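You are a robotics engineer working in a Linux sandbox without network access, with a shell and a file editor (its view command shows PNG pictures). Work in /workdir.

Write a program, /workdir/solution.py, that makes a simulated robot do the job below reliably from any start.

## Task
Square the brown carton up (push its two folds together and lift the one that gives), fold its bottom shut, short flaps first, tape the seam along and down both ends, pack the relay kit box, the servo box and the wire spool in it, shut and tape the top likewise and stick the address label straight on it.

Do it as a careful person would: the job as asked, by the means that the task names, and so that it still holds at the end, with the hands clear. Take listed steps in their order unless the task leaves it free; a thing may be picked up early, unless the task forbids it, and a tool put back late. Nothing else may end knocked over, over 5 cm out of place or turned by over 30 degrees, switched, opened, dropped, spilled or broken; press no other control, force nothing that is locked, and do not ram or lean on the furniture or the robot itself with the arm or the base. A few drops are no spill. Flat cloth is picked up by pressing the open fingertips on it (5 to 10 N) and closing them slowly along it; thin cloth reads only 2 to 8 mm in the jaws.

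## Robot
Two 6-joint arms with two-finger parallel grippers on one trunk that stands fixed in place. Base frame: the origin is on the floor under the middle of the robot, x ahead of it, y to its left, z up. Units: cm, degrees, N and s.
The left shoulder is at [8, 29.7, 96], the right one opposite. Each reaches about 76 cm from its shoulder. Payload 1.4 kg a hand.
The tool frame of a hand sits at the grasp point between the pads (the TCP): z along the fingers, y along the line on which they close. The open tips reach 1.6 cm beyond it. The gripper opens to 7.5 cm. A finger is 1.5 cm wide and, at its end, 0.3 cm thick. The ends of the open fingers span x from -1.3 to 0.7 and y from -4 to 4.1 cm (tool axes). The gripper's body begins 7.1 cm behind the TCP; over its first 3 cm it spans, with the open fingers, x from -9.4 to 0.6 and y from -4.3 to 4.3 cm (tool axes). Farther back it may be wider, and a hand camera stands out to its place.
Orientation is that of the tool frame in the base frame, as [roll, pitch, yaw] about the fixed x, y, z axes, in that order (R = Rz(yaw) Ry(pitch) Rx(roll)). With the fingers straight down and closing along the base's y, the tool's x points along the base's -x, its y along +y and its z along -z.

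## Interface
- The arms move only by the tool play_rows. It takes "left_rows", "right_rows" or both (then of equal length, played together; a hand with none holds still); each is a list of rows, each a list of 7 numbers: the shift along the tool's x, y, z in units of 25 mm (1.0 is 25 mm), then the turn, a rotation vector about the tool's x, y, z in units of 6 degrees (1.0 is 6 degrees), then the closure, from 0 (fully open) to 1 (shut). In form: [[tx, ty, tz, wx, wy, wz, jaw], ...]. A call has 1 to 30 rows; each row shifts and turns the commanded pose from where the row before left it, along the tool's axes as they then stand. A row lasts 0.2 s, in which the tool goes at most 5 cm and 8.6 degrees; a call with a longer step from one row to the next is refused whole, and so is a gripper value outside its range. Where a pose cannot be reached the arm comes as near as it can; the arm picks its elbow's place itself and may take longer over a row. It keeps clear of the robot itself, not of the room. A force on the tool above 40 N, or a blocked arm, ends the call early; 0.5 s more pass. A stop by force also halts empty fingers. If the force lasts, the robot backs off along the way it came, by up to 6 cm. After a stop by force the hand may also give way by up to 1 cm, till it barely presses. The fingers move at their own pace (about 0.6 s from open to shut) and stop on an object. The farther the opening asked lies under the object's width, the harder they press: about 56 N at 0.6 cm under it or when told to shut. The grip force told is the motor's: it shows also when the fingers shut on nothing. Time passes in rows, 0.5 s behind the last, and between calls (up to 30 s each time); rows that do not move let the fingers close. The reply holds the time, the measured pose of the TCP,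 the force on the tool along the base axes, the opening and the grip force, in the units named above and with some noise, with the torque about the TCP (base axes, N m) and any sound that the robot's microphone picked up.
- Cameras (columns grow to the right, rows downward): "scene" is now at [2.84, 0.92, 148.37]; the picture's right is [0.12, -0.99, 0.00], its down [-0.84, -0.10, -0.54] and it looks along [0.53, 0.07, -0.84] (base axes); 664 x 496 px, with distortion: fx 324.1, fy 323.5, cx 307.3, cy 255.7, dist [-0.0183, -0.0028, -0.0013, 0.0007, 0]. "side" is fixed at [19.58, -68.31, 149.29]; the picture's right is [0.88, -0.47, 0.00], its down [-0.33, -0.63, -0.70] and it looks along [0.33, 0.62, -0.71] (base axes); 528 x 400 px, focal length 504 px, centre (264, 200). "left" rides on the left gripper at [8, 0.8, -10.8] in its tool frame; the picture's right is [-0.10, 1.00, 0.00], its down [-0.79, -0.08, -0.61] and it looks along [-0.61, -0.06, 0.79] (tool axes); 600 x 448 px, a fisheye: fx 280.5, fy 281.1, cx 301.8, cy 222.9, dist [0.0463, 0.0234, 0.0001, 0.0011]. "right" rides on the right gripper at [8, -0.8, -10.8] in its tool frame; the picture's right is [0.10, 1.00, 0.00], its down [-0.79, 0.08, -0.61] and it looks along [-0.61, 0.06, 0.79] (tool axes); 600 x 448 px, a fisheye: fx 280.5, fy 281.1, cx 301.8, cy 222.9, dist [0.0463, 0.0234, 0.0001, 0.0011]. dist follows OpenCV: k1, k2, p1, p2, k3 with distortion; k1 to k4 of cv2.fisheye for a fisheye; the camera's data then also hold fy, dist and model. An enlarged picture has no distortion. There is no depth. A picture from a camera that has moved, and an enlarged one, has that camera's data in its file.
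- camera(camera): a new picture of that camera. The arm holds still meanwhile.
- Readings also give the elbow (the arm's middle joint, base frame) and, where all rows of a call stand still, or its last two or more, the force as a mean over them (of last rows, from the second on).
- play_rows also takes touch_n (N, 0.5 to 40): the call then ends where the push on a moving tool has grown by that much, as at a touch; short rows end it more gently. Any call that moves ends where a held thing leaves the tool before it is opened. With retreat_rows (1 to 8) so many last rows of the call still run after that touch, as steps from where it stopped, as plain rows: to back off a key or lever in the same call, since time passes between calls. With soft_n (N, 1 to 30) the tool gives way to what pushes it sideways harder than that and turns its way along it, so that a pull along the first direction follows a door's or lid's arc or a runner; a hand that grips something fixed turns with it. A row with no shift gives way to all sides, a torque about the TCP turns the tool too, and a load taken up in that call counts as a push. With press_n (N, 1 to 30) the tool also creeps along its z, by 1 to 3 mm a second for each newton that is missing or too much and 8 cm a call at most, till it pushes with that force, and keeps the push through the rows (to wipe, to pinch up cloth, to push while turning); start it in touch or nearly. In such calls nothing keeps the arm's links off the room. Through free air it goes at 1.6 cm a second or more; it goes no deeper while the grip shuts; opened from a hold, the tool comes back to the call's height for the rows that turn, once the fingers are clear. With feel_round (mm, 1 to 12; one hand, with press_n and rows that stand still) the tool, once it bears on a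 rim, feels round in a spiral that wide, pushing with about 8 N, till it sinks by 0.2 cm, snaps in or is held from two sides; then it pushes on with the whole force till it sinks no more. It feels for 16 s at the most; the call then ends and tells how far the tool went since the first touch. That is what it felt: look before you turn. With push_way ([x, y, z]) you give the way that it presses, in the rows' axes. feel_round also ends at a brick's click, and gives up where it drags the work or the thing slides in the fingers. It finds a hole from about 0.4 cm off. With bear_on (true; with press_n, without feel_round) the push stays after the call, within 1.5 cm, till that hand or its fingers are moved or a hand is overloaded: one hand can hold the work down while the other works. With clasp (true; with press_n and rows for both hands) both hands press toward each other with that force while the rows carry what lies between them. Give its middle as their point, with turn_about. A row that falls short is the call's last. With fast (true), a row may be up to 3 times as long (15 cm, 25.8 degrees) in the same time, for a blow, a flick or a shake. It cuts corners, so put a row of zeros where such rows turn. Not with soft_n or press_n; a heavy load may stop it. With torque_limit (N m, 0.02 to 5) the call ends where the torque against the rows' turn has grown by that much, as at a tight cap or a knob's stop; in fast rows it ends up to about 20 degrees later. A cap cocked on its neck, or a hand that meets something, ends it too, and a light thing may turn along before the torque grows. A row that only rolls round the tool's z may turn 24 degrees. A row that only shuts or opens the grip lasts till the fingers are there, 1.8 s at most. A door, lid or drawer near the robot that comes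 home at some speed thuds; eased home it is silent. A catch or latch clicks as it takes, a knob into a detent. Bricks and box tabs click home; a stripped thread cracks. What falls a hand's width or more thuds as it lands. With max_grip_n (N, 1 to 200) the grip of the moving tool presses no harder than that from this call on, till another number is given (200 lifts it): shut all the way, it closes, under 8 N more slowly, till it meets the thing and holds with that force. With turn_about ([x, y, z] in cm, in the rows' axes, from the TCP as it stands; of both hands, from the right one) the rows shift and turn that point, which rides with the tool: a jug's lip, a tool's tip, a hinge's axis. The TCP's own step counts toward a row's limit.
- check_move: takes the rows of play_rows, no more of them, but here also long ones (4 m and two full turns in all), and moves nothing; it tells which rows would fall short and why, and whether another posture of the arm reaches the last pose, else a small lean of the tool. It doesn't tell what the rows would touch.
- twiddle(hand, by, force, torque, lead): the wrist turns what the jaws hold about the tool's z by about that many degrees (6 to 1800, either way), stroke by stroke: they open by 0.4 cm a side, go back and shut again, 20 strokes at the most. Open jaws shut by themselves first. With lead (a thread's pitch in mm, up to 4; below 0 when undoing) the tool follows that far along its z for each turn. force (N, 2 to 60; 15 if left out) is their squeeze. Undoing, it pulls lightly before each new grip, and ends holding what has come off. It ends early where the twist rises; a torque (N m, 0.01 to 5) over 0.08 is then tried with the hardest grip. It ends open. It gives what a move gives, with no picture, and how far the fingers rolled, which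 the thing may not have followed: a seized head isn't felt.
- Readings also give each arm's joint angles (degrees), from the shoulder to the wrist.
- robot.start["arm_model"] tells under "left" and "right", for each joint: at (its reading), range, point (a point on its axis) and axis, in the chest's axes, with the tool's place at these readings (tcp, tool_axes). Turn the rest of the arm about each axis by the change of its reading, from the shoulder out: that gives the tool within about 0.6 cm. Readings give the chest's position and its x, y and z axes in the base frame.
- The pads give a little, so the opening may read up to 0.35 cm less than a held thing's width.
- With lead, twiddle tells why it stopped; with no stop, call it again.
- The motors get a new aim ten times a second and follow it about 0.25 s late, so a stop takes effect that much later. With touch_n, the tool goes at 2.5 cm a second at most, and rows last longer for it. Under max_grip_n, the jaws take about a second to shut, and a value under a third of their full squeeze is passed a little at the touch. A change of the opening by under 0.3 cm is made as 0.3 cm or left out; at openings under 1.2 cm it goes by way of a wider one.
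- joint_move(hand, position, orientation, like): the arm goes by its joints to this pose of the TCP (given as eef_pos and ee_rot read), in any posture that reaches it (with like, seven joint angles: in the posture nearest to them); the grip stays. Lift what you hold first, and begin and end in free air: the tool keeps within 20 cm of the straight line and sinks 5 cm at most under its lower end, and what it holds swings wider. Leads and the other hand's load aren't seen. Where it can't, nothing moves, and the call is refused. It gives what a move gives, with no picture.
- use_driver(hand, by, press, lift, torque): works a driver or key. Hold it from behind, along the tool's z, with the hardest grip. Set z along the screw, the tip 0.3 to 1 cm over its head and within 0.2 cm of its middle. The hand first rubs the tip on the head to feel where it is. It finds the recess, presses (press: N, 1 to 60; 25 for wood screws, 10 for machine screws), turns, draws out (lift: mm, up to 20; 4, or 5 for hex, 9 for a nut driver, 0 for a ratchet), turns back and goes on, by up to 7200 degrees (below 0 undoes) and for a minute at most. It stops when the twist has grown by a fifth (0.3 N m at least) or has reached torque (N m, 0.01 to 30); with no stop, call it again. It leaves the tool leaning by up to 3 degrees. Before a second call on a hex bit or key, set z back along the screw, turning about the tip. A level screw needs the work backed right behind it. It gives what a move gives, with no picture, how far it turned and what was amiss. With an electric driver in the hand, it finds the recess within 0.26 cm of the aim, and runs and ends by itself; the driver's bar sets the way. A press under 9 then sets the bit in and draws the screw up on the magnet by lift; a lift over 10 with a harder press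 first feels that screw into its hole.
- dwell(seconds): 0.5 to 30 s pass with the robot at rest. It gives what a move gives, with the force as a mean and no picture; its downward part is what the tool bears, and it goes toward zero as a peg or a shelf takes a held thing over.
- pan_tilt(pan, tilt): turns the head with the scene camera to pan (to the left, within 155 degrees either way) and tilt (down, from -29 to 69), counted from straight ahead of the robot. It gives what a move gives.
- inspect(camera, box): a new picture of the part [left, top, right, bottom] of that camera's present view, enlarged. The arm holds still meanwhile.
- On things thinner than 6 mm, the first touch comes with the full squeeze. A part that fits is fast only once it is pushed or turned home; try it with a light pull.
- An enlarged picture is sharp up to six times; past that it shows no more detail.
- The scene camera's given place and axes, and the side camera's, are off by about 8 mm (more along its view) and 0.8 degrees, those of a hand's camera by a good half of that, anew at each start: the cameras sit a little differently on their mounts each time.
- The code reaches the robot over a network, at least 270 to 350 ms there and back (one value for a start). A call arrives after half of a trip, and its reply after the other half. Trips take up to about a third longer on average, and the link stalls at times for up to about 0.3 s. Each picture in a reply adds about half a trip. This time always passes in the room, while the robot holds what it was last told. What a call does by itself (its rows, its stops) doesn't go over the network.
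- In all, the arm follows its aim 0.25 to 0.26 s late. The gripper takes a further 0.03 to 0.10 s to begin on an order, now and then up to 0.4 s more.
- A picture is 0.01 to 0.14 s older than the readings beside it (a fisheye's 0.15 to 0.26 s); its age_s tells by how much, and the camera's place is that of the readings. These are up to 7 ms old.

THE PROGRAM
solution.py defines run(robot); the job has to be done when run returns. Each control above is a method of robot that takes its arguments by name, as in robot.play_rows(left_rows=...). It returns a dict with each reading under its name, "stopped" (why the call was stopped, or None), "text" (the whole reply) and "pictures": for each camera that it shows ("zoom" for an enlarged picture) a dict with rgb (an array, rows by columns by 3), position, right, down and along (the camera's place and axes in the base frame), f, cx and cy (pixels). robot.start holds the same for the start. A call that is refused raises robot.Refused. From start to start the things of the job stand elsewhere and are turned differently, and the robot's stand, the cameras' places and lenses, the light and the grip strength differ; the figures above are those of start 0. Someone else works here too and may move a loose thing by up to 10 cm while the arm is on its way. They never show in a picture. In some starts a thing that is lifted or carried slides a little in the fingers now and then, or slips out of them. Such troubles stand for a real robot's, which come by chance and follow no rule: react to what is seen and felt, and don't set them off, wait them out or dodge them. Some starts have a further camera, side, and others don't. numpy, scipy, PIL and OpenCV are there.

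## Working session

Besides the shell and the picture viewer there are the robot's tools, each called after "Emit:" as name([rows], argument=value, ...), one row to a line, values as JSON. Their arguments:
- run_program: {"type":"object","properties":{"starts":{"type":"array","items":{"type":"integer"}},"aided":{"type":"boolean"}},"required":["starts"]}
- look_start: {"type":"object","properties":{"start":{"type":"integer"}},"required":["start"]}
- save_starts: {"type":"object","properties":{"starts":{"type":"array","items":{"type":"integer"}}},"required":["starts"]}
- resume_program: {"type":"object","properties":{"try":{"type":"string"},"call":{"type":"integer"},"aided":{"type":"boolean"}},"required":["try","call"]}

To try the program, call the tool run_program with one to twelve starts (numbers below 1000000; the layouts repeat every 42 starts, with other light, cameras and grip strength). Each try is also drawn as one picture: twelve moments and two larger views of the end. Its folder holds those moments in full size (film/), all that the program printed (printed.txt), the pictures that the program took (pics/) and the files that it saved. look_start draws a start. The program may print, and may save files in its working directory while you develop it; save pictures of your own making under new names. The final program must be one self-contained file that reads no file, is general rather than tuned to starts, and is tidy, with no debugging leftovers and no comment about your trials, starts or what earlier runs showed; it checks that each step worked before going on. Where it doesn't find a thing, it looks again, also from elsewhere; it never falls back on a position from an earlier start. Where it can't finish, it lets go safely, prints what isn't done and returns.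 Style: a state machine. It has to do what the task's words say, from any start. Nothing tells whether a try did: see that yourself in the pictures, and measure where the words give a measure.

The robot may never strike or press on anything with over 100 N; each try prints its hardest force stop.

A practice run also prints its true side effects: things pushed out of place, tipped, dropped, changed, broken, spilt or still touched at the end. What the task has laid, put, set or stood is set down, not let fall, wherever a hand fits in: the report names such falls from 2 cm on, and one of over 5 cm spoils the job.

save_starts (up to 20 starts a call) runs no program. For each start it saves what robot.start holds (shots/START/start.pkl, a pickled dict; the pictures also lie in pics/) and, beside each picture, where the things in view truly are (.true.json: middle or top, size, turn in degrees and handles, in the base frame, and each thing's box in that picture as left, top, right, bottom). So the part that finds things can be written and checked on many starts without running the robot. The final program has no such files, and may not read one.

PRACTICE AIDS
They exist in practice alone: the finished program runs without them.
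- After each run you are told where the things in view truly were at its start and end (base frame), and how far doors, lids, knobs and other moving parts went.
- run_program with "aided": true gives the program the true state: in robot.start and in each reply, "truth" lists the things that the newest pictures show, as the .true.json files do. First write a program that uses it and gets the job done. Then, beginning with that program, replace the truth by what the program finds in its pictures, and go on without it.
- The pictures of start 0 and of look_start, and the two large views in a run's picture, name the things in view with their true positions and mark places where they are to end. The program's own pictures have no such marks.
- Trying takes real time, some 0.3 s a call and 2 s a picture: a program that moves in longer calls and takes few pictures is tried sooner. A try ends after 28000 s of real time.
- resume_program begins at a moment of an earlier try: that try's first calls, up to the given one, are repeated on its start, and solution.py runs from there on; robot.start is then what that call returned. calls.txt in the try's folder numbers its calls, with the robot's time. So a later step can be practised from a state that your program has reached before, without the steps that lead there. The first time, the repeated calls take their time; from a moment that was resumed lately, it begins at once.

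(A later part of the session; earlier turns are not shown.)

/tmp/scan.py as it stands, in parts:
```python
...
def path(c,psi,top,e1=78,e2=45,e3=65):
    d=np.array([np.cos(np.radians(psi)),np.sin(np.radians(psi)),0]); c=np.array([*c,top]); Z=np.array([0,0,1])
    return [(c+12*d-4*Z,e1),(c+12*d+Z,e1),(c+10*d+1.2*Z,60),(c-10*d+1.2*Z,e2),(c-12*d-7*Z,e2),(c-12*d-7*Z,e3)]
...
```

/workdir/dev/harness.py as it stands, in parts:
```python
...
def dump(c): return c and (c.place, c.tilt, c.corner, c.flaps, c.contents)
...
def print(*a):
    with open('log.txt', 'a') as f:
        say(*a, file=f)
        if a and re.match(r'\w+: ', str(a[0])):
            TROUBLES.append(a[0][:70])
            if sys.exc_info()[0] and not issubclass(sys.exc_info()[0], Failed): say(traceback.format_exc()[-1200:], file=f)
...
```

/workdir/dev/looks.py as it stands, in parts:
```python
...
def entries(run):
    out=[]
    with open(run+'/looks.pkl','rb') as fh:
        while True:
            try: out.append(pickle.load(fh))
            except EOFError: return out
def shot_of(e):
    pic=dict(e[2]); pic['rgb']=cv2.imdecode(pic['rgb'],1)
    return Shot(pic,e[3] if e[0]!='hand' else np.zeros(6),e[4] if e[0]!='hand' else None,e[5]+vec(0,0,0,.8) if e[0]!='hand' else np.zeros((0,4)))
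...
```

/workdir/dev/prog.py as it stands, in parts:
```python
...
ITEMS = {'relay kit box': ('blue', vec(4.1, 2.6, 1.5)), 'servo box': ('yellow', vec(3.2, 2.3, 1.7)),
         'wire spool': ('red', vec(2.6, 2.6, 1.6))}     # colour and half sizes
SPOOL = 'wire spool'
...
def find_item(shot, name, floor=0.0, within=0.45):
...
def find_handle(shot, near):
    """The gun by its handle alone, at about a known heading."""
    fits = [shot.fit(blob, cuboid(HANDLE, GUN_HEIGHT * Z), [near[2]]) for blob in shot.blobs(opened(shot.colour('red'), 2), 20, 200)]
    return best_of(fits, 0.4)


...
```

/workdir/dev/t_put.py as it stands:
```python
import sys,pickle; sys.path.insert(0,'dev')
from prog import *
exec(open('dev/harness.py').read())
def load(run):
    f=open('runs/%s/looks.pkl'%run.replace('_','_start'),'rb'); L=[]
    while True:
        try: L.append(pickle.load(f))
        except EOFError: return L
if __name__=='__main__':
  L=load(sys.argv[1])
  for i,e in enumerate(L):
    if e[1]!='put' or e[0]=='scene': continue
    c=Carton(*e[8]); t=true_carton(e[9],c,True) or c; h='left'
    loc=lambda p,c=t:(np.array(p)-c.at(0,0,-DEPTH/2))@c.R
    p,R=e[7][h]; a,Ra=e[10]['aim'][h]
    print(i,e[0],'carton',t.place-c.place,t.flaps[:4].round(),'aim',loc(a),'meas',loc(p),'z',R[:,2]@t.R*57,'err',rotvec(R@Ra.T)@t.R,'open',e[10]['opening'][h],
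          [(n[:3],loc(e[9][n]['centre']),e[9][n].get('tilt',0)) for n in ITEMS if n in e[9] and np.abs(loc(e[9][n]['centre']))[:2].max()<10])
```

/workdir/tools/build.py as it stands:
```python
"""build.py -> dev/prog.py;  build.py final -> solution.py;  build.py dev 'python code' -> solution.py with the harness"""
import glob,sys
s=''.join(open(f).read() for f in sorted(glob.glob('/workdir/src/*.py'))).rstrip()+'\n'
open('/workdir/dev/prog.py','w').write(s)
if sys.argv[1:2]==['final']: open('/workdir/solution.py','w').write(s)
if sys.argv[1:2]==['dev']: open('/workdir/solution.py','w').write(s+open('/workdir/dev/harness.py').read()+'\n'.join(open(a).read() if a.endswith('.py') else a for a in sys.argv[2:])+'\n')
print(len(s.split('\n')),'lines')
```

```bash
cd /workdir; python3 dev/looks.py 068_55 | tr ' ' '\n' | tail -22 | tr '\n' ' '; echo; python3 dev/looks.py 068_70 | tr ' ' '\n' | tail -25 | tr '\n' ' '; ls runs/068_start55/film
```

```text
101:fetch_gun@499H 102:tape@509W 103:tape@510 104:tape@512 105:tape@527 106:tape@563 107:return_gun@566W 108:return_gun@567 109:return_gun@569H 110:return_gun@579 111:peel@582W 112:peel@583 113:peel@585H 114:peel@587H 115:peel@590H 116:stick@594W 117:stick@595 118:stick@596 119:stick@597H 120:stick@599 121:stick@604H 122:check_label@613 
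93:tape@475 94:tape@477 95:tape@492 96:tape@530 97:return_gun@533W 98:return_gun@534 99:return_gun@536H 100:return_gun@546 101:peel@549W 102:peel@550 103:peel@552H 104:peel@554H 105:peel@557H 106:stick@561W 107:stick@562 108:stick@563 109:stick@564H 110:stick@566 111:stick@575 112:stick@577 113:stick@578 114:stick@579H 115:stick@581 116:stick@586H 117:check_label@595 00_0s.png
01_51s.png
02_109s.png
03_239s.png
04_410s.png
05_694s.png
06_827s.png
07_956s.png
08_1071s.png
09_1405s.png
10_1575s.png
11_1691s.png
```

```bash
cd /workdir; python3 dev/looks.py 068_55:106,113,115,118,119,120,121,122 068_70:110,111,115,117 4
```

```text
(no output)
```

View /workdir/view/m.png

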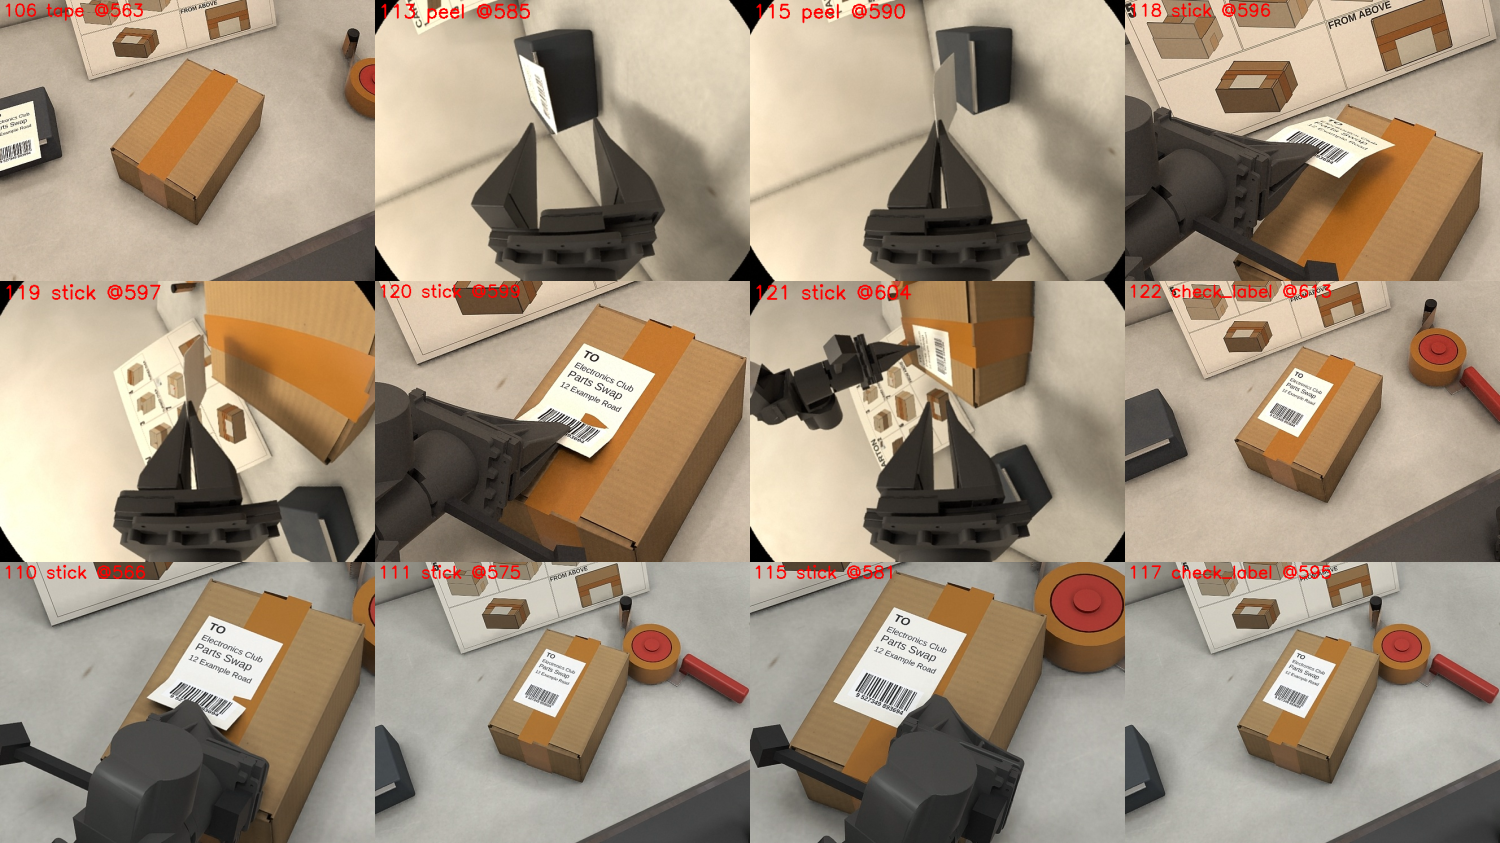

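```bash
cd /workdir; python3 dev/looks.py 068_1 | tr ' ' '\n' | tail -62 | tr '\n' ' '; echo; grep -n 'snap' runs/068_start55/tape.txt runs/068_start70/tape.txt; tail -12 runs/068_start1/log.txt | cut -c1-200; cat runs/068_start1/printed.txt | head -30 | cut -c1-300
```

```text
75:pick@393 76:pick@400 77:pick@402 78:pick@409 79:pick@412H 80:pick@416 81:pick@418 82:pick@425 83:pick@427 84:pick@434 85:pick@436 86:pick@443 87:pick@445H 88:pick@454 89:pick@455 90:pick@457H 91:pick@461W 92:pick@462 93:pick@464H 94:pick@473 95:pick@474 96:pick@476W 97:pick@478W 98:pick@480W 99:pick@482W 100:pick@484W 101:pick@486W 102:pick@487 103:pick@489W 104:pick@490 105:pick@492W 106:pick@493 107:pick@495W 108:pick@496 109:pick@498W 110:pick@499 111:pick@501W 112:pick@502 113:pick@504W 114:pick@505 115:pick@508W 116:pick@509 117:pick@510 118:pick@512W 119:pick@514W 120:pick@516W 121:pick@518W 122:pick@520W 123:pick@522W 124:pick@523 125:pick@525W 126:pick@526 127:pick@528W 128:pick@529 129:pick@531W 130:pick@532 131:pick@534W 132:pick@535 133:pick@537W 134:pick@538 135:pick@540W 136:pick@541 
runs/068_start55/tape.txt:32:@236 go -11.5 -5.9 e48 [5. 0.] sd-0.3 m[-11.2  -0.1  -5.7]  snap
runs/068_start55/tape.txt:66:@549 go -11.7 -6.0 e27 [7. 0.] sd-0.1 m[-11.5  -0.5  -6.5]  rip, snap, rip
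runs/068_start55/tape.txt:68:@551 go -11.7 -6.0 e48 [5. 0.] sd-0.2 m[-11.5   0.   -6.3]  snap
runs/068_start70/tape.txt:36:@228 go -12.8 -7.9 e56 [5. 0.] sd-0.9 m[-13.2   0.1  -7.2]  snap
runs/068_start70/tape.txt:71:@515 go -12.4 -8.2 e27 [7. 0.] sd-0.7 m[-12.1  -1.   -8.4]  rip, snap, rip
runs/068_start70/tape.txt:74:@518 go -12.4 -8.2 e56 [5. 0.] sd-1.2 m[-12.9   0.4  -7.6]  rip, snap
pick: the wire spool has been moved
pick @458 t=1257
  bring [  46.9   -3.9 -130.4] 0.5 cpu0
  close wire  [0. 0.]
pick: the wire spool was missed
pick @469 t=1281 ('thud', 1)
  in rel[ 6.2  3.6  1.9 -1.   0. ] ser[ 3.9 -3.7  2.1 13.   0. ]
pick: the wire spool is not to be seen
pick @506 t=1335
  in rel[ 6.3  3.3  1.9 -1.9  0. ] ser[ 3.9 -3.9  2.1 12.1  0. ]
pick: the wire spool is not to be seen
end pick @542 t=1381 real=1870 cpu=194
end pick True ['pick: the wire spool has been moved', 'pick: the wire spool was missed', 'pick: the wire spool has been moved', 'pick: the wire spool was missed']
```

```bash
cd /workdir; python3 dev/looks.py 068_1:78,79,80,87,88,89,90,92,93,94,96,66 4; grep -E '^@(41[0-2]|44[4-9]|45[0-9]|46[0-9]) ' runs/068_start1/text.txt | cut -c1-260; sed -n 60,72p runs/068_start55/tape.txt
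```

```text
@410 play_rows {} l m[32.3  2.9 85. ] aim[33.   3.6 81.7] F[-0.9 -0.1  2.8] w7.5 r m[ 42.8 -30.4 139.5] aim[ 42.6 -30.  140.1] F[1.4 1.1 3.4] w3.4 
@411 play_rows {} l m[32.8  3.5 82. ] aim[33.   3.6 81.7] F[-1.8 -0.4  2.8] w7.5 r m[ 42.8 -30.4 139.5] aim[ 42.6 -30.  140.1] F[2.1 0.6 4.2] w3.4 
@444 play_rows {} l m[32.8  4.7 82.1] aim[33.   4.6 81.7] F[-0.7 -0.2  2.8] w7.5 r m[ 42.6 -30.  139.5] aim[ 42.6 -30.  140.1] F[ 0.9 -0.3  2.2] w3.4 
@446 play_rows {} l m[34.1  4.4 77.2] aim[34.1  4.3 76.9] F[-4.8  3.3  7.5] w7.5 r m[ 42.6 -30.  139.5] aim[ 42.6 -30.  140.1] F[1.3 1.3 2. ] w3.4 
@447 play_rows {} l m[34.1  4.3 77.1] aim[34.1  4.3 76.9] F[-3.   4.8  5.8] w3.2 r m[ 42.6 -30.  139.5] aim[ 42.6 -30.  140.1] F[0.8 1.  1.8] w3.4 
@448 play_rows {} l m[34.8  3.4 77.4] aim[34.1  4.3 76.9] F[ 0.6 -6.   6.6] w7.5 r m[ 42.6 -30.  139.5] aim[ 42.6 -30.  140.1] F[0.3 1.  1.3] w3.4 
@449 play_rows {} l m[33.1  4.5 81.6] aim[33.   4.6 81.7] F[ 2.9 -2.2 -2.1] w7.5 r m[ 42.6 -30.  139.5] aim[ 42.6 -30.  140.1] F[1.8 0.2 2.1] w3.4 
@450 play_rows {} l m[33.   4.6 81.6] aim[33.   4.6 81.7] F[ 3.5 -4.  -2.5] w7.5 r m[ 42.6 -30.  139.5] aim[ 42.6 -30.  140.1] F[1.2 0.6 1.7] w3.4 
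@451 play_rows {} l m[32.9  4.8 81.5] aim[33.   4.6 81.6] F[ 4.3 -3.7 -3. ] w7.5 r m[ 42.6 -30.  139.5] aim[ 42.6 -30.  140.1] F[1.1 0.6 1.3] w3.4 
@452 play_rows {} l m[32.9  4.4 88.4] aim[33.   4.6 88.6] F[ 1.7  0.3 -3.1] w7.5 r m[ 42.6 -30.  139.5] aim[ 42.6 -30.  140.1] F[-0.1  1.9  1.1] w3.4 
@453 play_rows {} l m[ 42.5  30.  139.7] aim[ 42.6  30.  140.1] F[ 2.2 -1.1  5.5] w7.5 r m[ 42.6 -30.  139.5] aim[ 42.6 -30.  140.1] F[0.4 0.3 0.2] w3.4 
@456 play_rows {} l m[34.   7.  81.8] aim[34.3  6.8 81.7] F[-0.5 -0.3  1.3] w7.5 r m[ 42.6 -30.  139.6] aim[ 42.6 -30.  140.1] F[ 0.  -0.4  0.4] w3.4 
@458 play_rows {} l m[34.1  7.  81.8] aim[34.3  6.8 81.7] F[-0.1 -0.2  2.9] w7.5 r m[ 42.6 -30.  139.6] aim[ 42.6 -30.  140.1] F[0.1 0.4 0.1] w3.4 
@459 play_rows {} l m[ 42.4  29.7 139.3] aim[ 42.6  30.  140.1] F[ 0.  -1.5 -2.8] w7.5 r m[ 42.6 -30.  139.6] aim[ 42.6 -30.  140.1] F[ 0.6  0.  -0.1] w3.4 
@460 pan_tilt {'pan': 12.704461338189214, 'tilt': 66.96509618446335} l m[ 42.3  29.7 139.4] aim[ 42.6  30.  140.1] F[ 2.6 -0.5  6.6] w7.5 r m[ 42.6 -30.  139.6] aim[ 42.6 -30.  140.1] F[-0.3  0.3  0.6] w3.4 
@463 play_rows {} l m[34.   7.  81.8] aim[34.2  6.9 81.7] F[-0.2  0.2  2.5] w7.5 r m[ 42.6 -30.  139.6] aim[ 42.6 -30.  140.1] F[-0.4  1.  -0.2] w3.4 
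@465 play_rows {} l m[33.8  5.9 76.9] aim[33.9  5.7 76.9] F[-0.3  1.4  3.6] w7.5 r m[ 42.6 -30.  139.6] aim[ 42.6 -30.  140.1] F[0.9 0.3 0.7] w3.4 
@466 play_rows {} l m[33.8  5.8 76.8] aim[33.9  5.7 76.9] F[-0.4  0.5  2.1] w0.0 r m[ 42.6 -30.  139.6] aim[ 42.6 -30.  140.1] F[-0.2  0.1  0.8] w3.4 
@467 play_rows {} l m[33.7  5.8 76.8] aim[33.9  5.7 76.9] F[-2.3  2.9  0.9] w7.5 r m[ 42.6 -30.  139.6] aim[ 42.6 -30.  140.1] F[-1.   0.5  0.8] w3.4  heard: thud
@468 play_rows {} l m[34.4  7.1 81.3] aim[34.2  6.9 81.7] F[-0.1 -1.3 -3.6] w7.5 r m[ 42.6 -30.  139.6] aim[ 42.6 -30.  140.1] F[-0.6  0.6  1. ] w3.4 
@469 play_rows {} l m[34.2  7.2 81.4] aim[34.2  6.9 81.7] F[ 0.4 -0.7 -3.5] w7.5 r m[ 42.6 -30.  139.6] aim[ 42.6 -30.  140.1] F[-0.2 -0.3  0.7] w3.4 
@543 go -10.5 0.3 e27 [ 0. -7.] sd-0.3 m[-10.1   0.2   0.3]  rip
@544 go -11.0 0.3 e27 [ 0. -7.] sd-0.3 m[-10.7   0.1   0.4]
@545 go -11.5 0.3 e27 [ 0. -7.] sd-0.4 m[-11.3  -0.    0.3]
@546 go -12.0 0.3 e27 [ 0. -7.] sd-0.7 m[-15.    1.1  -2.7]
@547 go -13.7 -2.3 e27 [0. 0.] sd-0.6 m[-14.2  -0.3  -3.4]
@548 go -12.9 -2.5 e27 [7. 0.] sd-0.3 m[-11.7  -1.4  -2.6]  rip
@549 go -11.7 -6.0 e27 [7. 0.] sd-0.1 m[-11.5  -0.5  -6.5]  rip, snap, rip
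@550 go -11.7 -6.0 e40 [5. 0.] sd-0.1 m[-11.5  -0.   -6.5]
@551 go -11.7 -6.0 e48 [5. 0.] sd-0.2 m[-11.5   0.   -6.3]  snap
@552 go -16.0 -1.0 e56 [0. 0.] sd-0.4 m[-16.    0.5  -1.2]
@553 go -16.0 6.0 e56 [0. 0.] sd-0.4 m[-16.4   0.2   5.4]
```

View /workdir/view/m.png

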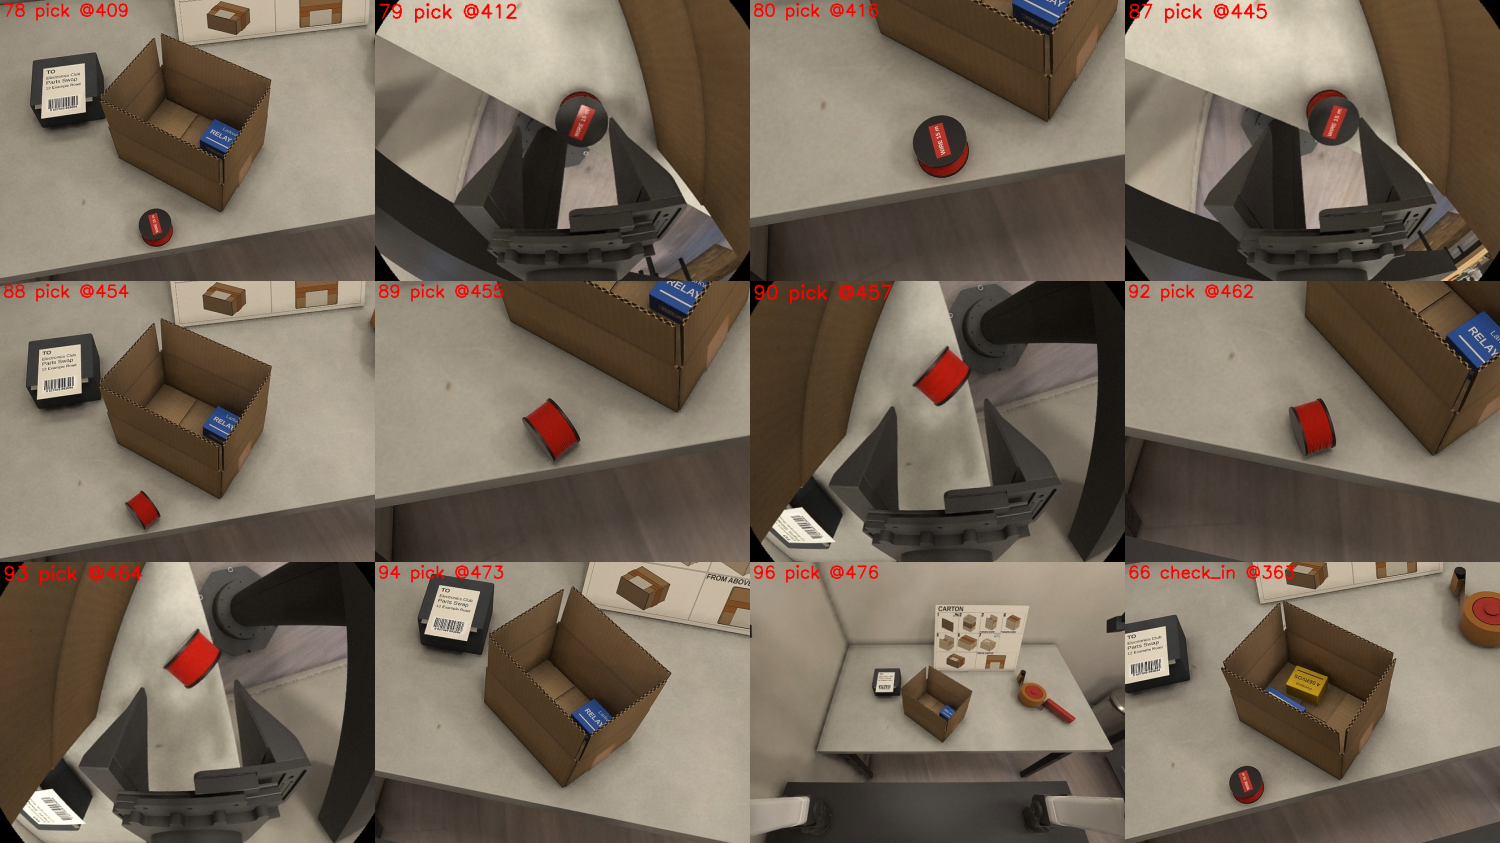

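```bash
cd /workdir; cat src/e_things.py; cat dev/t_close.py | head -40
```

```text
# ---------------------------------------------------------------- finding the things on the table

ITEMS = {'relay kit box': ('blue', vec(4.1, 2.6, 1.5)), 'servo box': ('yellow', vec(3.2, 2.3, 1.7)),
         'wire spool': ('red', vec(2.6, 2.6, 1.6))}     # colour and half sizes
SPOOL = 'wire spool'
LABEL = vec(5.7, 3.8, 0)
FEED_HEIGHT = 7.5
HANDLE, ROLL = vec(6.2, 1.0, 2.0), vec(12.9, 1.45, 0)   # the gun, from the middle of its handle, x toward the nose
GUN_HEIGHT, ROLL_RADIUS = 2.9, 5.3


def best_of(fits, within):
    fits = [fit for fit in fits if fit[1] < within]
    return min(fits, key=lambda fit: fit[1])[0] if fits else None


def first_found(places):
    return next((place for place in places if place is not None), None)


def closed(mask, radius):
    return cv2.morphologyEx(mask.astype(np.uint8), cv2.MORPH_CLOSE, disc(radius)) > 0


def opened(mask, radius):
    return cv2.morphologyEx(mask.astype(np.uint8), cv2.MORPH_OPEN, disc(radius)) > 0


def item_shape(name, floor=0.0):
    half = ITEMS[name][1]
    return (cylinder(half[0], half[2]) if name == SPOOL else cuboid(half)) + (floor + half[2]) * Z


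def find_item(shot, name, floor=0.0, within=0.45):
    mask = shot.colour(ITEMS[name][0])
    if name == SPOOL:
        body = opened(closed(mask | shot.colour('dark') & shot.free, 1), 1)
        parts = ndimage.label(body)[0]
        mask = body & np.isin(parts, np.flatnonzero(np.bincount(parts[mask], minlength=1) > 10))
        for roll in shot.blobs(opened(shot.colour('tape'), 1), 60, 240):
            mask &= ~shot.inside(roll)
    fits = [shot.fit(blob, item_shape(name, floor), range(0, 180, 15)) for blob in shot.blobs(closed(mask, 2), 12, 400)[:6]]
    return best_of(fits, within)


def find_label(shot):
    """The label on its feeder, heading away from its free end."""
    fits = []
    for feeder in shot.blobs(opened(shot.colour('dark'), 1), 110, 520):
        radius = 0.45 * shot.scale(np.r_[shot.ground(feeder).mean(0), TABLE])
        paper = opened(closed(shot.inside(feeder) & (shot.light > -0.35), radius), 2 * radius)
        for blob in shot.blobs(paper, 60, 120, TABLE + FEED_HEIGHT):
            place, misfit = shot.fit(blob, cuboid(LABEL, FEED_HEIGHT * Z), range(0, 180, 15))
            ends = [placed(cuboid(vec(5, 6, 3.75), vec(3.3, 0, 3.75)), place + vec(0, 0, a)) for a in (0, 180)]
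            place[2] = wrap(place[2] + 180 * np.argmin([np.abs(shot.misfit(feeder, end)).mean() for end in ends]))
            fits.append((place, misfit))
    return best_of(fits, 0.45)


def find_gun(shot):
    """The tape gun lying on its side."""
    drum, grip = cylinder(ROLL_RADIUS, 2.4, ROLL + GUN_HEIGHT * Z), cuboid(HANDLE, GUN_HEIGHT * Z)
    fits = []
    for roll in shot.blobs(opened(shot.colour('tape'), 1), 80, 240):
        for handle in shot.blobs(opened(shot.colour('red'), 1), 20, 110):
            a, b = (shot.ground((blob.min(0) + blob.max(0)) / 2, TABLE + GUN_HEIGHT) for blob in (handle, roll))
            if 10 < np.linalg.norm(b - a) < 16:
                fit = optimize.least_squares(
                    lambda place: np.r_[shot.misfit(roll, placed(drum, place)), shot.misfit(handle, placed(grip, place))],
                    np.r_[a, heading(b - a) - heading(ROLL)], loss='cauchy', f_scale=0.3)
                fits.append((fit.x, np.abs(fit.fun).mean()))
    return best_of(fits, 0.6)


def find_handle(shot, near):
    """The gun by its handle alone, at about a known heading."""
    fits = [shot.fit(blob, cuboid(HANDLE, GUN_HEIGHT * Z), [near[2]]) for blob in shot.blobs(opened(shot.colour('red'), 2), 20, 200)]
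    return best_of(fits, 0.4)


def find_roller(shot, near, axis):
    """How far, on the level, the roller of the held gun is from where it is expected.

    Tape covers its face, and the end that is toward the camera is dark."""
    face = unit(np.cross(axis, np.cross(shot.origin - near, axis)))
    below = unit((axis @ Z) * axis + (face @ Z) * face - Z)
    along, angle = (a[:, None] for a in grid(np.arange(-3.15, 3.2, 0.3), range(15, 61, 15)))
    points = np.vstack([along * axis + 1.2 * (cos(angle) * face + sin(angle) * below), along[::4] * axis + 1.6 * below])
    weights = np.r_[np.where(np.abs(along[:, 0]) < 2.4, 1, -2), np.full(len(along[::4]), -1)]
    end = 2.5 * np.sign((shot.origin - near) @ axis) * axis + np.array([0 * face, -0.6 * face, 0.6 * below, -0.6 * below])
    shifts = np.stack(grid(np.arange(-6, 6.1, 0.15), np.arange(-6, 6.1, 0.15), [0]), -1)
    scores = shot.sample(shot.colour('tape'), near + shifts[:, None] + points) @ weights / (weights > 0).sum()
    scores += 0.3 * shot.sample(shot.light < -1, near + shifts[:, None] + end).mean(-1) - 0.01 * np.linalg.norm(shifts, axis=1)
    return shifts[scores.argmax()] if scores.max() > 0.7 else None


def find_flat(shot):
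    """The flat carton, heading from the fold that stays down to the fold that lifts."""
    mask = shot.colour('card')
    radius = shot.scale(np.r_[shot.ground(vec(shot.width, shot.height) / 2), TABLE])
    shape = Carton(vec(0, 0, 0), 90, 2).points.reshape(-1, 3) - TABLE * Z
    fits = [shot.fit(blob, shape, range(0, 180, 10)) for blob in shot.blobs(opened(closed(opened(mask, 0.4 * radius), 0.7 * radius), radius), 600, 1300)]
    place = best_of(fits, 0.8)
    if place is not None:
        x, y = grid(np.arange(1.5, 4.6, 0.15), np.r_[-11.5:-6:0.5, 6.5:12:0.5])
        slots = [shot.sample(shot.light, placed(np.stack([-x, y, 0 * x + 1], -1), place + vec(0, 0, a))) for a in (0, 180)]
        place[2] = wrap(place[2] + 180 * np.argmin([slot.reshape(-1, 22).min(0).mean() for slot in slots]))
    return place


def find_edge(shot, near, known):
    """The table's near edge as (x, y, heading across the table): the line that best parts table from floor."""
    x, y = grid(np.arange(-40, 40.1, 1), np.arange(-40, 40.1, 1))
    points = np.stack([x + near[0], y + near[1], 0 * x + TABLE], -1)[np.hypot(x, y) < 40]
    points = points[shot.shows(points) & (shot.sample(known | ~shot.free, points, 0) == 0)]
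    vote = np.where(shot.sample(shot.colour('table'), points, 0) > 0, 1.0, -1.0)
    best = []
    for course in heading(near) + np.arange(-50, 51, 1.0):
        depth = points @ rz(course)[:, 0]
        order = np.argsort(depth)
        before = -np.cumsum(vote[order])
        before[depth[order] > near @ rz(course)[:, 0]] = -np.inf
        best.append((before.max(), depth[order][before.argmax()], course))
    _, depth, course = max(best)
    return vec(depth * cos(course), depth * sin(course), course)


def find_leaflet(shot, edge, known):
    """The foot of the leaflet: the largest patch of print outside the `known` mask."""
    busy = cv2.morphologyEx(shot.light.astype(np.float32), cv2.MORPH_GRADIENT, np.ones((3, 3))) > 0.13
    radius = shot.scale(np.r_[shot.ground(vec(shot.width, shot.height) / 2), TABLE])
    paper = closed(shot.light > -0.3, radius)
    blobs = shot.blobs(opened(closed(busy & paper & shot.free & ~known, 3 * radius), 4 * radius), 700, 6000)
    if not blobs:
        return None
    local = shot.ground(blobs[0]) @ rz(edge[2])[:2, :2]
    foot = local[local[:, 0] < local[:, 0].min() + 10]
    return np.r_[rz(edge[2])[:2, :2] @ (foot[:, 0].min(), (foot[:, 1].min() + foot[:, 1].max()) / 2), edge[2]]


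import sys; sys.path.insert(0,'dev')
from t_put import *
def shot_of(e):
    pic=dict(e[2]); pic['rgb']=cv2.imdecode(pic['rgb'],1)
    return Shot(pic) if e[0]=='hand' else Shot(pic,e[3],e[4],e[5]+vec(0,0,0,.8))
if __name__=='__main__':
  L=load('058_11')
  for i,name in ((5,'gun'),(7,'gun'),(23,'relay kit box'),(28,'relay kit box'),(36,'servo box'),(45,SPOOL),(28,SPOOL)):
    e=L[i]; s=shot_of(e); T=e[9]
    if name=='gun':
        t=T['red tape gun']; true=np.r_[t['handles'][0][:2],t['yaw']+4]
        print(i,e[6][name],true,[s.fit(b,cuboid(HANDLE,GUN_HEIGHT*Z),[e[6][name][2]]) for b in s.blobs(opened(s.colour('red'),2),20,200)])
    else:
        t=T[name]; true=np.r_[t['centre'][:2],t['yaw']]
        print(i,e[6][name],true,find_item(s,name))
  for i in (32,41,50):
    e=L[i]; s=shot_of(e)
    for name in ITEMS:
        if name in e[9]: print(i,name,e[9][name]['centre'],e[9][name]['yaw'],find_item(s,name,FLOOR,1.0))
```

```bash
cd /workdir; cat src/d_shot.py | sed -n 1,175p
```

```text
# ---------------------------------------------------------------- pictures

TABLE = 74.0                                            # height of the table top
CUBE = np.stack(grid((-1, 1), (-1, 1), (-1, 1)), -1)
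DIRECTIONS = np.stack([cos(np.arange(0, 360, 7.5)), sin(np.arange(0, 360, 7.5))])


def cuboid(half, centre=(0, 0, 0)):
    return CUBE * half + centre


def cylinder(radius, half, centre=(0, 0, 0)):
    a, z = grid(range(0, 360, 10), (-half, half))
    return np.stack([radius * cos(a), radius * sin(a), z], -1) + centre


def placed(points, place):
    """Points of a thing that stands on the table at (x, y, heading)."""
    return points @ rz(place[2]).T + vec(place[0], place[1], TABLE)


def disc(radius):
    size = 2 * max(1, int(round(radius))) + 1
    return cv2.getStructuringElement(cv2.MORPH_ELLIPSE, (size, size))


class Shot:
    """A picture with its camera; colours are log ratios against the grey of the table."""

    def __init__(self, picture, mount=np.zeros(6), grey=None, arms=np.zeros((0, 4))):
        self.picture = picture
        self.height, self.width = picture['rgb'].shape[:2]
        self.mounted(mount)
        self.focal, self.middle = vec(picture['f'], picture.get('fy', picture['f'])), vec(picture['cx'], picture['cy'])
        self.free = ~self.covered(arms) & ~self.behind_plate()
        logs = np.log(cv2.GaussianBlur(picture['rgb'].astype(np.float32), (0, 0), 0.7) + 8)
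        tones = np.stack([logs[..., 0] - logs[..., 1], logs[..., 2] - logs[..., 1], logs.mean(-1)], -1)
        if grey is None:
            some = tones[::4, ::4].reshape(-1, 3)
            some = some[(np.abs(some[:, 0] - 0.03) < 0.17) & (np.abs(some[:, 1] + 0.08) < 0.22)]
            grey = np.median(some[some[:, 2] >= np.median(some[:, 2])], 0)
        self.grey = grey
        self.red, self.blue, self.light = np.moveaxis(tones - grey, -1, 0)

    def mounted(self, mount):
        """Corrects the camera's given place by a shift and a turn in its own axes."""
        axes = np.array([self.picture[k] for k in ('right', 'down', 'along')], float)
        self.origin, self.axes = self.picture['position'] + mount[:3] @ axes, turn(mount[3:]).T @ axes
        return self

    def _bend(self, plane):
        model, k = self.picture.get('model'), self.picture.get('dist')
        r2 = (plane ** 2).sum(-1, keepdims=True)
        if model == 'fisheye':
            angle = np.arctan(np.sqrt(r2))
            return plane * angle * np.polyval([*k[::-1], 1], angle ** 2) / np.maximum(np.sqrt(r2), 1e-9)
        if model == 'radial':
            r2, p = np.minimum(r2, 4), vec(k[3], k[2])
            return plane * (np.polyval([k[4], k[1], k[0], 1], r2) + 2 * (plane @ p)[..., None]) + r2 * p
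        return plane

    def pixels(self, points):
        v = (points - self.origin) @ self.axes.T
        return self._bend(v[..., :2] / np.maximum(v[..., 2:], 1e-3)) * self.focal + self.middle

    def rays(self, pixels):
        plane = bent = (pixels - self.middle) / self.focal
        if self.picture.get('model') == 'fisheye':
            angle = radius = np.maximum(np.linalg.norm(bent, axis=-1, keepdims=True), 1e-9)
            for _ in range(12):
                angle = (angle + radius / np.polyval([*self.picture['dist'][::-1], 1], angle ** 2)) / 2
            plane = bent / radius * np.tan(np.minimum(angle, 1.5))
        else:
            for _ in range(5):
                plane = plane + bent - self._bend(plane)
        return unit(np.concatenate([plane, np.ones_like(plane[..., :1])], -1) @ self.axes)

    def shadow(self, points, z=TABLE):
        """Where the lines of sight through the points meet the level z."""
        way = points - self.origin
        return (self.origin + way * (z - self.origin[2]) / np.minimum(way[..., 2:], -1e-3))[..., :2]

    def ground(self, pixels, z=TABLE):
        return self.shadow(self.origin + self.rays(pixels), z)

    def scale(self, points):
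        """Pixels to the centimetre."""
        return self.focal[0] / np.linalg.norm(points - self.origin, axis=-1)

    def shows(self, points):
        pixels = self.pixels(points)
        return ((pixels > 1) & (pixels < (self.width - 2, self.height - 2))).all(-1)

    def sample(self, image, points, order=1):
        pixels = self.pixels(points)
        return ndimage.map_coordinates(image.astype(np.float32), [pixels[..., 1], pixels[..., 0]], order=order, mode='nearest')

    def inside(self, pixels):
        """The mask of the convex outline of some pixels."""
        hull = cv2.convexHull(np.clip(pixels, -3000, 3000).astype(np.int32))
        return cv2.fillConvexPoly(np.zeros((self.height, self.width), np.uint8), hull, 1) > 0

    def outline(self, boxes, margin=0.0):
        return np.any([self.inside(self.pixels(box.centre + (CUBE * (box.half + margin)) @ box.R.T)) for box in boxes], 0)

    def hides(self, box, point):
        return box.distance(point + np.linspace(0, 1, 60)[:, None] * (self.origin - point)).min() < 4

    def covered(self, balls):
        mask = np.zeros((self.height, self.width), np.uint8)
        balls = balls[(balls[:, :3] - self.origin) @ self.axes[2] > 8]
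        for pixel, radius in zip(self.pixels(balls[:, :3]), 1.15 * balls[:, 3] * self.scale(balls[:, :3])):
            cv2.circle(mask, (int(pixel[0]), int(pixel[1])), int(radius), 1, -1)
        return mask > 0

    def behind_plate(self):
        v, u = np.mgrid[:self.height:4, :self.width:4]
        x, y = np.moveaxis(self.ground(np.stack([u, v], -1) + 1.5, PLATE.centre[2] + PLATE.half[2]), -1, 0)
        inside = np.minimum(PLATE.half[0] + 1.1 - x, PLATE.half[1] + 1 - np.abs(y)).astype(np.float32)
        return (cv2.resize(inside, None, fx=4, fy=4)[:self.height, :self.width] > 0) & (self.origin[0] < PLATE.half[0])

    def colour(self, name):
        r, b, light = self.red, self.blue, self.light
        if name == 'card':
            return (r > 0.07) & (r < 0.28) & (r - b > 0.25) & (b > -0.45) & (b < -0.8 * r) & (light < 0.1)
        if name == 'tape':
            return (r > 0.26) & (b < -0.4) & (b > -1.0) & (r < 0.6)
        if name == 'red':
            return (r > 0.42) & (b > -0.3 * r - 0.1)
        if name == 'yellow':
            return (b < -0.5) & (r < 0.23)
        if name == 'blue':
            return b - r > 0.5
        if name == 'dark':
            return (light < -0.7) & (r - b < 0.2)
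        return (np.abs(r) < 0.08) & (np.abs(b) < 0.12) & (light > -0.35)

    def blobs(self, mask, least, most, z=TABLE):
        """Outlines (in pixels) of the patches whose hulls cover so many square centimetres at the level z."""
        found = []
        for contour in cv2.findContours(mask.astype(np.uint8), cv2.RETR_EXTERNAL, cv2.CHAIN_APPROX_SIMPLE)[0]:
            if cv2.contourArea(contour) > 12:
                pixels = contour[:, 0].astype(float)
                ground = self.ground(pixels, z)
                size = cv2.contourArea(cv2.convexHull(ground.astype(np.float32)))
                if least < size < most and np.linalg.norm(ground.mean(0)) < 100:
                    found.append((size, pixels))
        return [pixels for _, pixels in sorted(found, key=lambda blob: -blob[0])]

    def misfit(self, outline, points):
        """By how much the points stand out beyond an outline, in each direction."""
        grown = 0.5 / self.scale(points.mean(0))
        return (self.shadow(points) @ DIRECTIONS).max(0) - (self.ground(outline) @ DIRECTIONS).max(0) - grown

    def fit(self, outline, shape, headings):
        """The place (x, y, heading) at which a convex shape has this outline, and the misfit left.

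        On sides where the outline ends at the robot, the shape may reach farther."""
        extents = self.ground(outline) @ DIRECTIONS
        seen = extents.max(0) + 0.5 / self.scale(np.r_[self.ground(outline).mean(0), TABLE])
        middle = self.ground((outline.min(0) + outline.max(0)) / 2, TABLE + shape[:, 2].mean())
        u, v = outline[extents.argmax(0)].astype(int).T
        cut = cv2.erode(self.free.astype(np.uint8), disc(2))[v, u] == 0
        most = np.where(cut & (cut.mean() < 0.45), 0, np.inf)

        def misfit(place):
            return np.minimum((self.shadow(placed(shape, place)) @ DIRECTIONS).max(0) - seen, most)

        starts = [np.r_[middle - (rz(a) @ shape.mean(0))[:2], a] for a in headings]
        best = optimize.least_squares(misfit, min(starts, key=lambda place: misfit(place).std()), loss='cauchy', f_scale=0.3)
        return best.x, float(np.abs(best.fun).sum() / np.isinf(most).sum())
```

```bash
cd /workdir; python3 tools/build.py >/dev/null; cat > dev/t_hand.py <<'EOF'
import sys,glob; sys.path.insert(0,'/workdir/dev')
from looks import *
import pickle
C=[]
for run in sorted(glob.glob('/workdir/runs/06[1-9]_start*')+glob.glob('/workdir/runs/0[7-9]?_start*')):
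    try: E=entries(run)
    except Exception as x: continue
    for k,e in enumerate(E):
        if e[0]=='hand' and e[1] in('pick','shift','park_gun','fetch_gun','return_gun'):
            hand=e[10]['cam']; p=e[7][hand][0]
            names=[n for n in e[6] if n in ITEMS or n=='gun']
            if not names: continue
            name=min(names,key=lambda n:np.linalg.norm(e[6][n][:2]-p[:2]))
            t=e[9].get('red tape gun' if name=='gun' else name)
            if t is None: continue
            true=np.r_[t['handles'][0][:2],t['yaw']+4] if name=='gun' else np.r_[t['centre'][:2],t['yaw']]
            C.append((run[-12:].split('/')[-1],k,name,e,true,t.get('tilt',0)))
pickle.dump(C,open('/workdir/dev/hands.pkl','wb'))
for run,k,name,e,true,tilt in C:
    s=shot_of(e); seen=find_handle(s,e[6][name]) if name=='gun' else find_item(s,name)
    if name==SPOOL or seen is None: print(run,k,name[:5],'believed-true',(e[6][name]-true)[:2],'seen-true',None if seen is None else (seen-true)[:2],tilt)
print(len(C))
EOF
python3 dev/t_hand.py
```

```text
061_start0 92 wire  believed-true [ 0.1 -0.1] seen-true [-0.2 -0.2] 0
061_start12 72 wire  believed-true [ 0.  -0.2] seen-true [-0.6  0.2] 0
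061_start4 82 wire  believed-true [0.  0.1] seen-true [-0.3  1.4] 0
061_start6 85 wire  believed-true [-0.2 -0.2] seen-true [-0.4  0.2] 0
064_start2 6 gun believed-true [0.3 0.2] seen-true None 0
064_start2 8 gun believed-true [0.3 0.2] seen-true None 0
064_start5 6 gun believed-true [ 0.2 -0.2] seen-true None 0
064_start5 8 gun believed-true [ 0.2 -0.2] seen-true None 0
065_start44 6 gun believed-true [0.2 0.1] seen-true None 0
065_start44 8 gun believed-true [0.2 0.1] seen-true None 0
068_start1 79 wire  believed-true [ 0.2 -0.2] seen-true None 0
068_start1 87 wire  believed-true [ 0.3 -0.2] seen-true None 0
068_start1 90 wire  believed-true [ 0.6 -0.1] seen-true None 90
068_start1 93 wire  believed-true [ 0.5 -0. ] seen-true None 90
068_start10 74 wire  believed-true [ 0.  -0.2] seen-true None 0
068_start10 75 wire  believed-true [ 0.  -0.2] seen-true None 0
068_start10 85 wire  believed-true [ 0.1 -0.2] seen-true [-0.3 -0. ] 0
068_start55 32 gun believed-true [0.5 0.1] seen-true None 0
068_start55 34 gun believed-true [0.5 0.1] seen-true None 0
068_start55 84 wire  believed-true [ 0.1 -0.1] seen-true [ 0.2 -0.7] 0
068_start55 101 gun believed-true [0.5 0.2] seen-true None 0
068_start70 76 wire  believed-true [-0.1 -0.1] seen-true [ 0.6 -0.1] 0
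100
```

```bash
cd /workdir; python3 dev/looks.py 064_2:6 064_5:6 065_44:6 068_55:32 068_10:74,85 068_55:84 068_70:76 061_4:82 061_0:92 061_12:72 061_6:85 4
```

```text
(no output)
```

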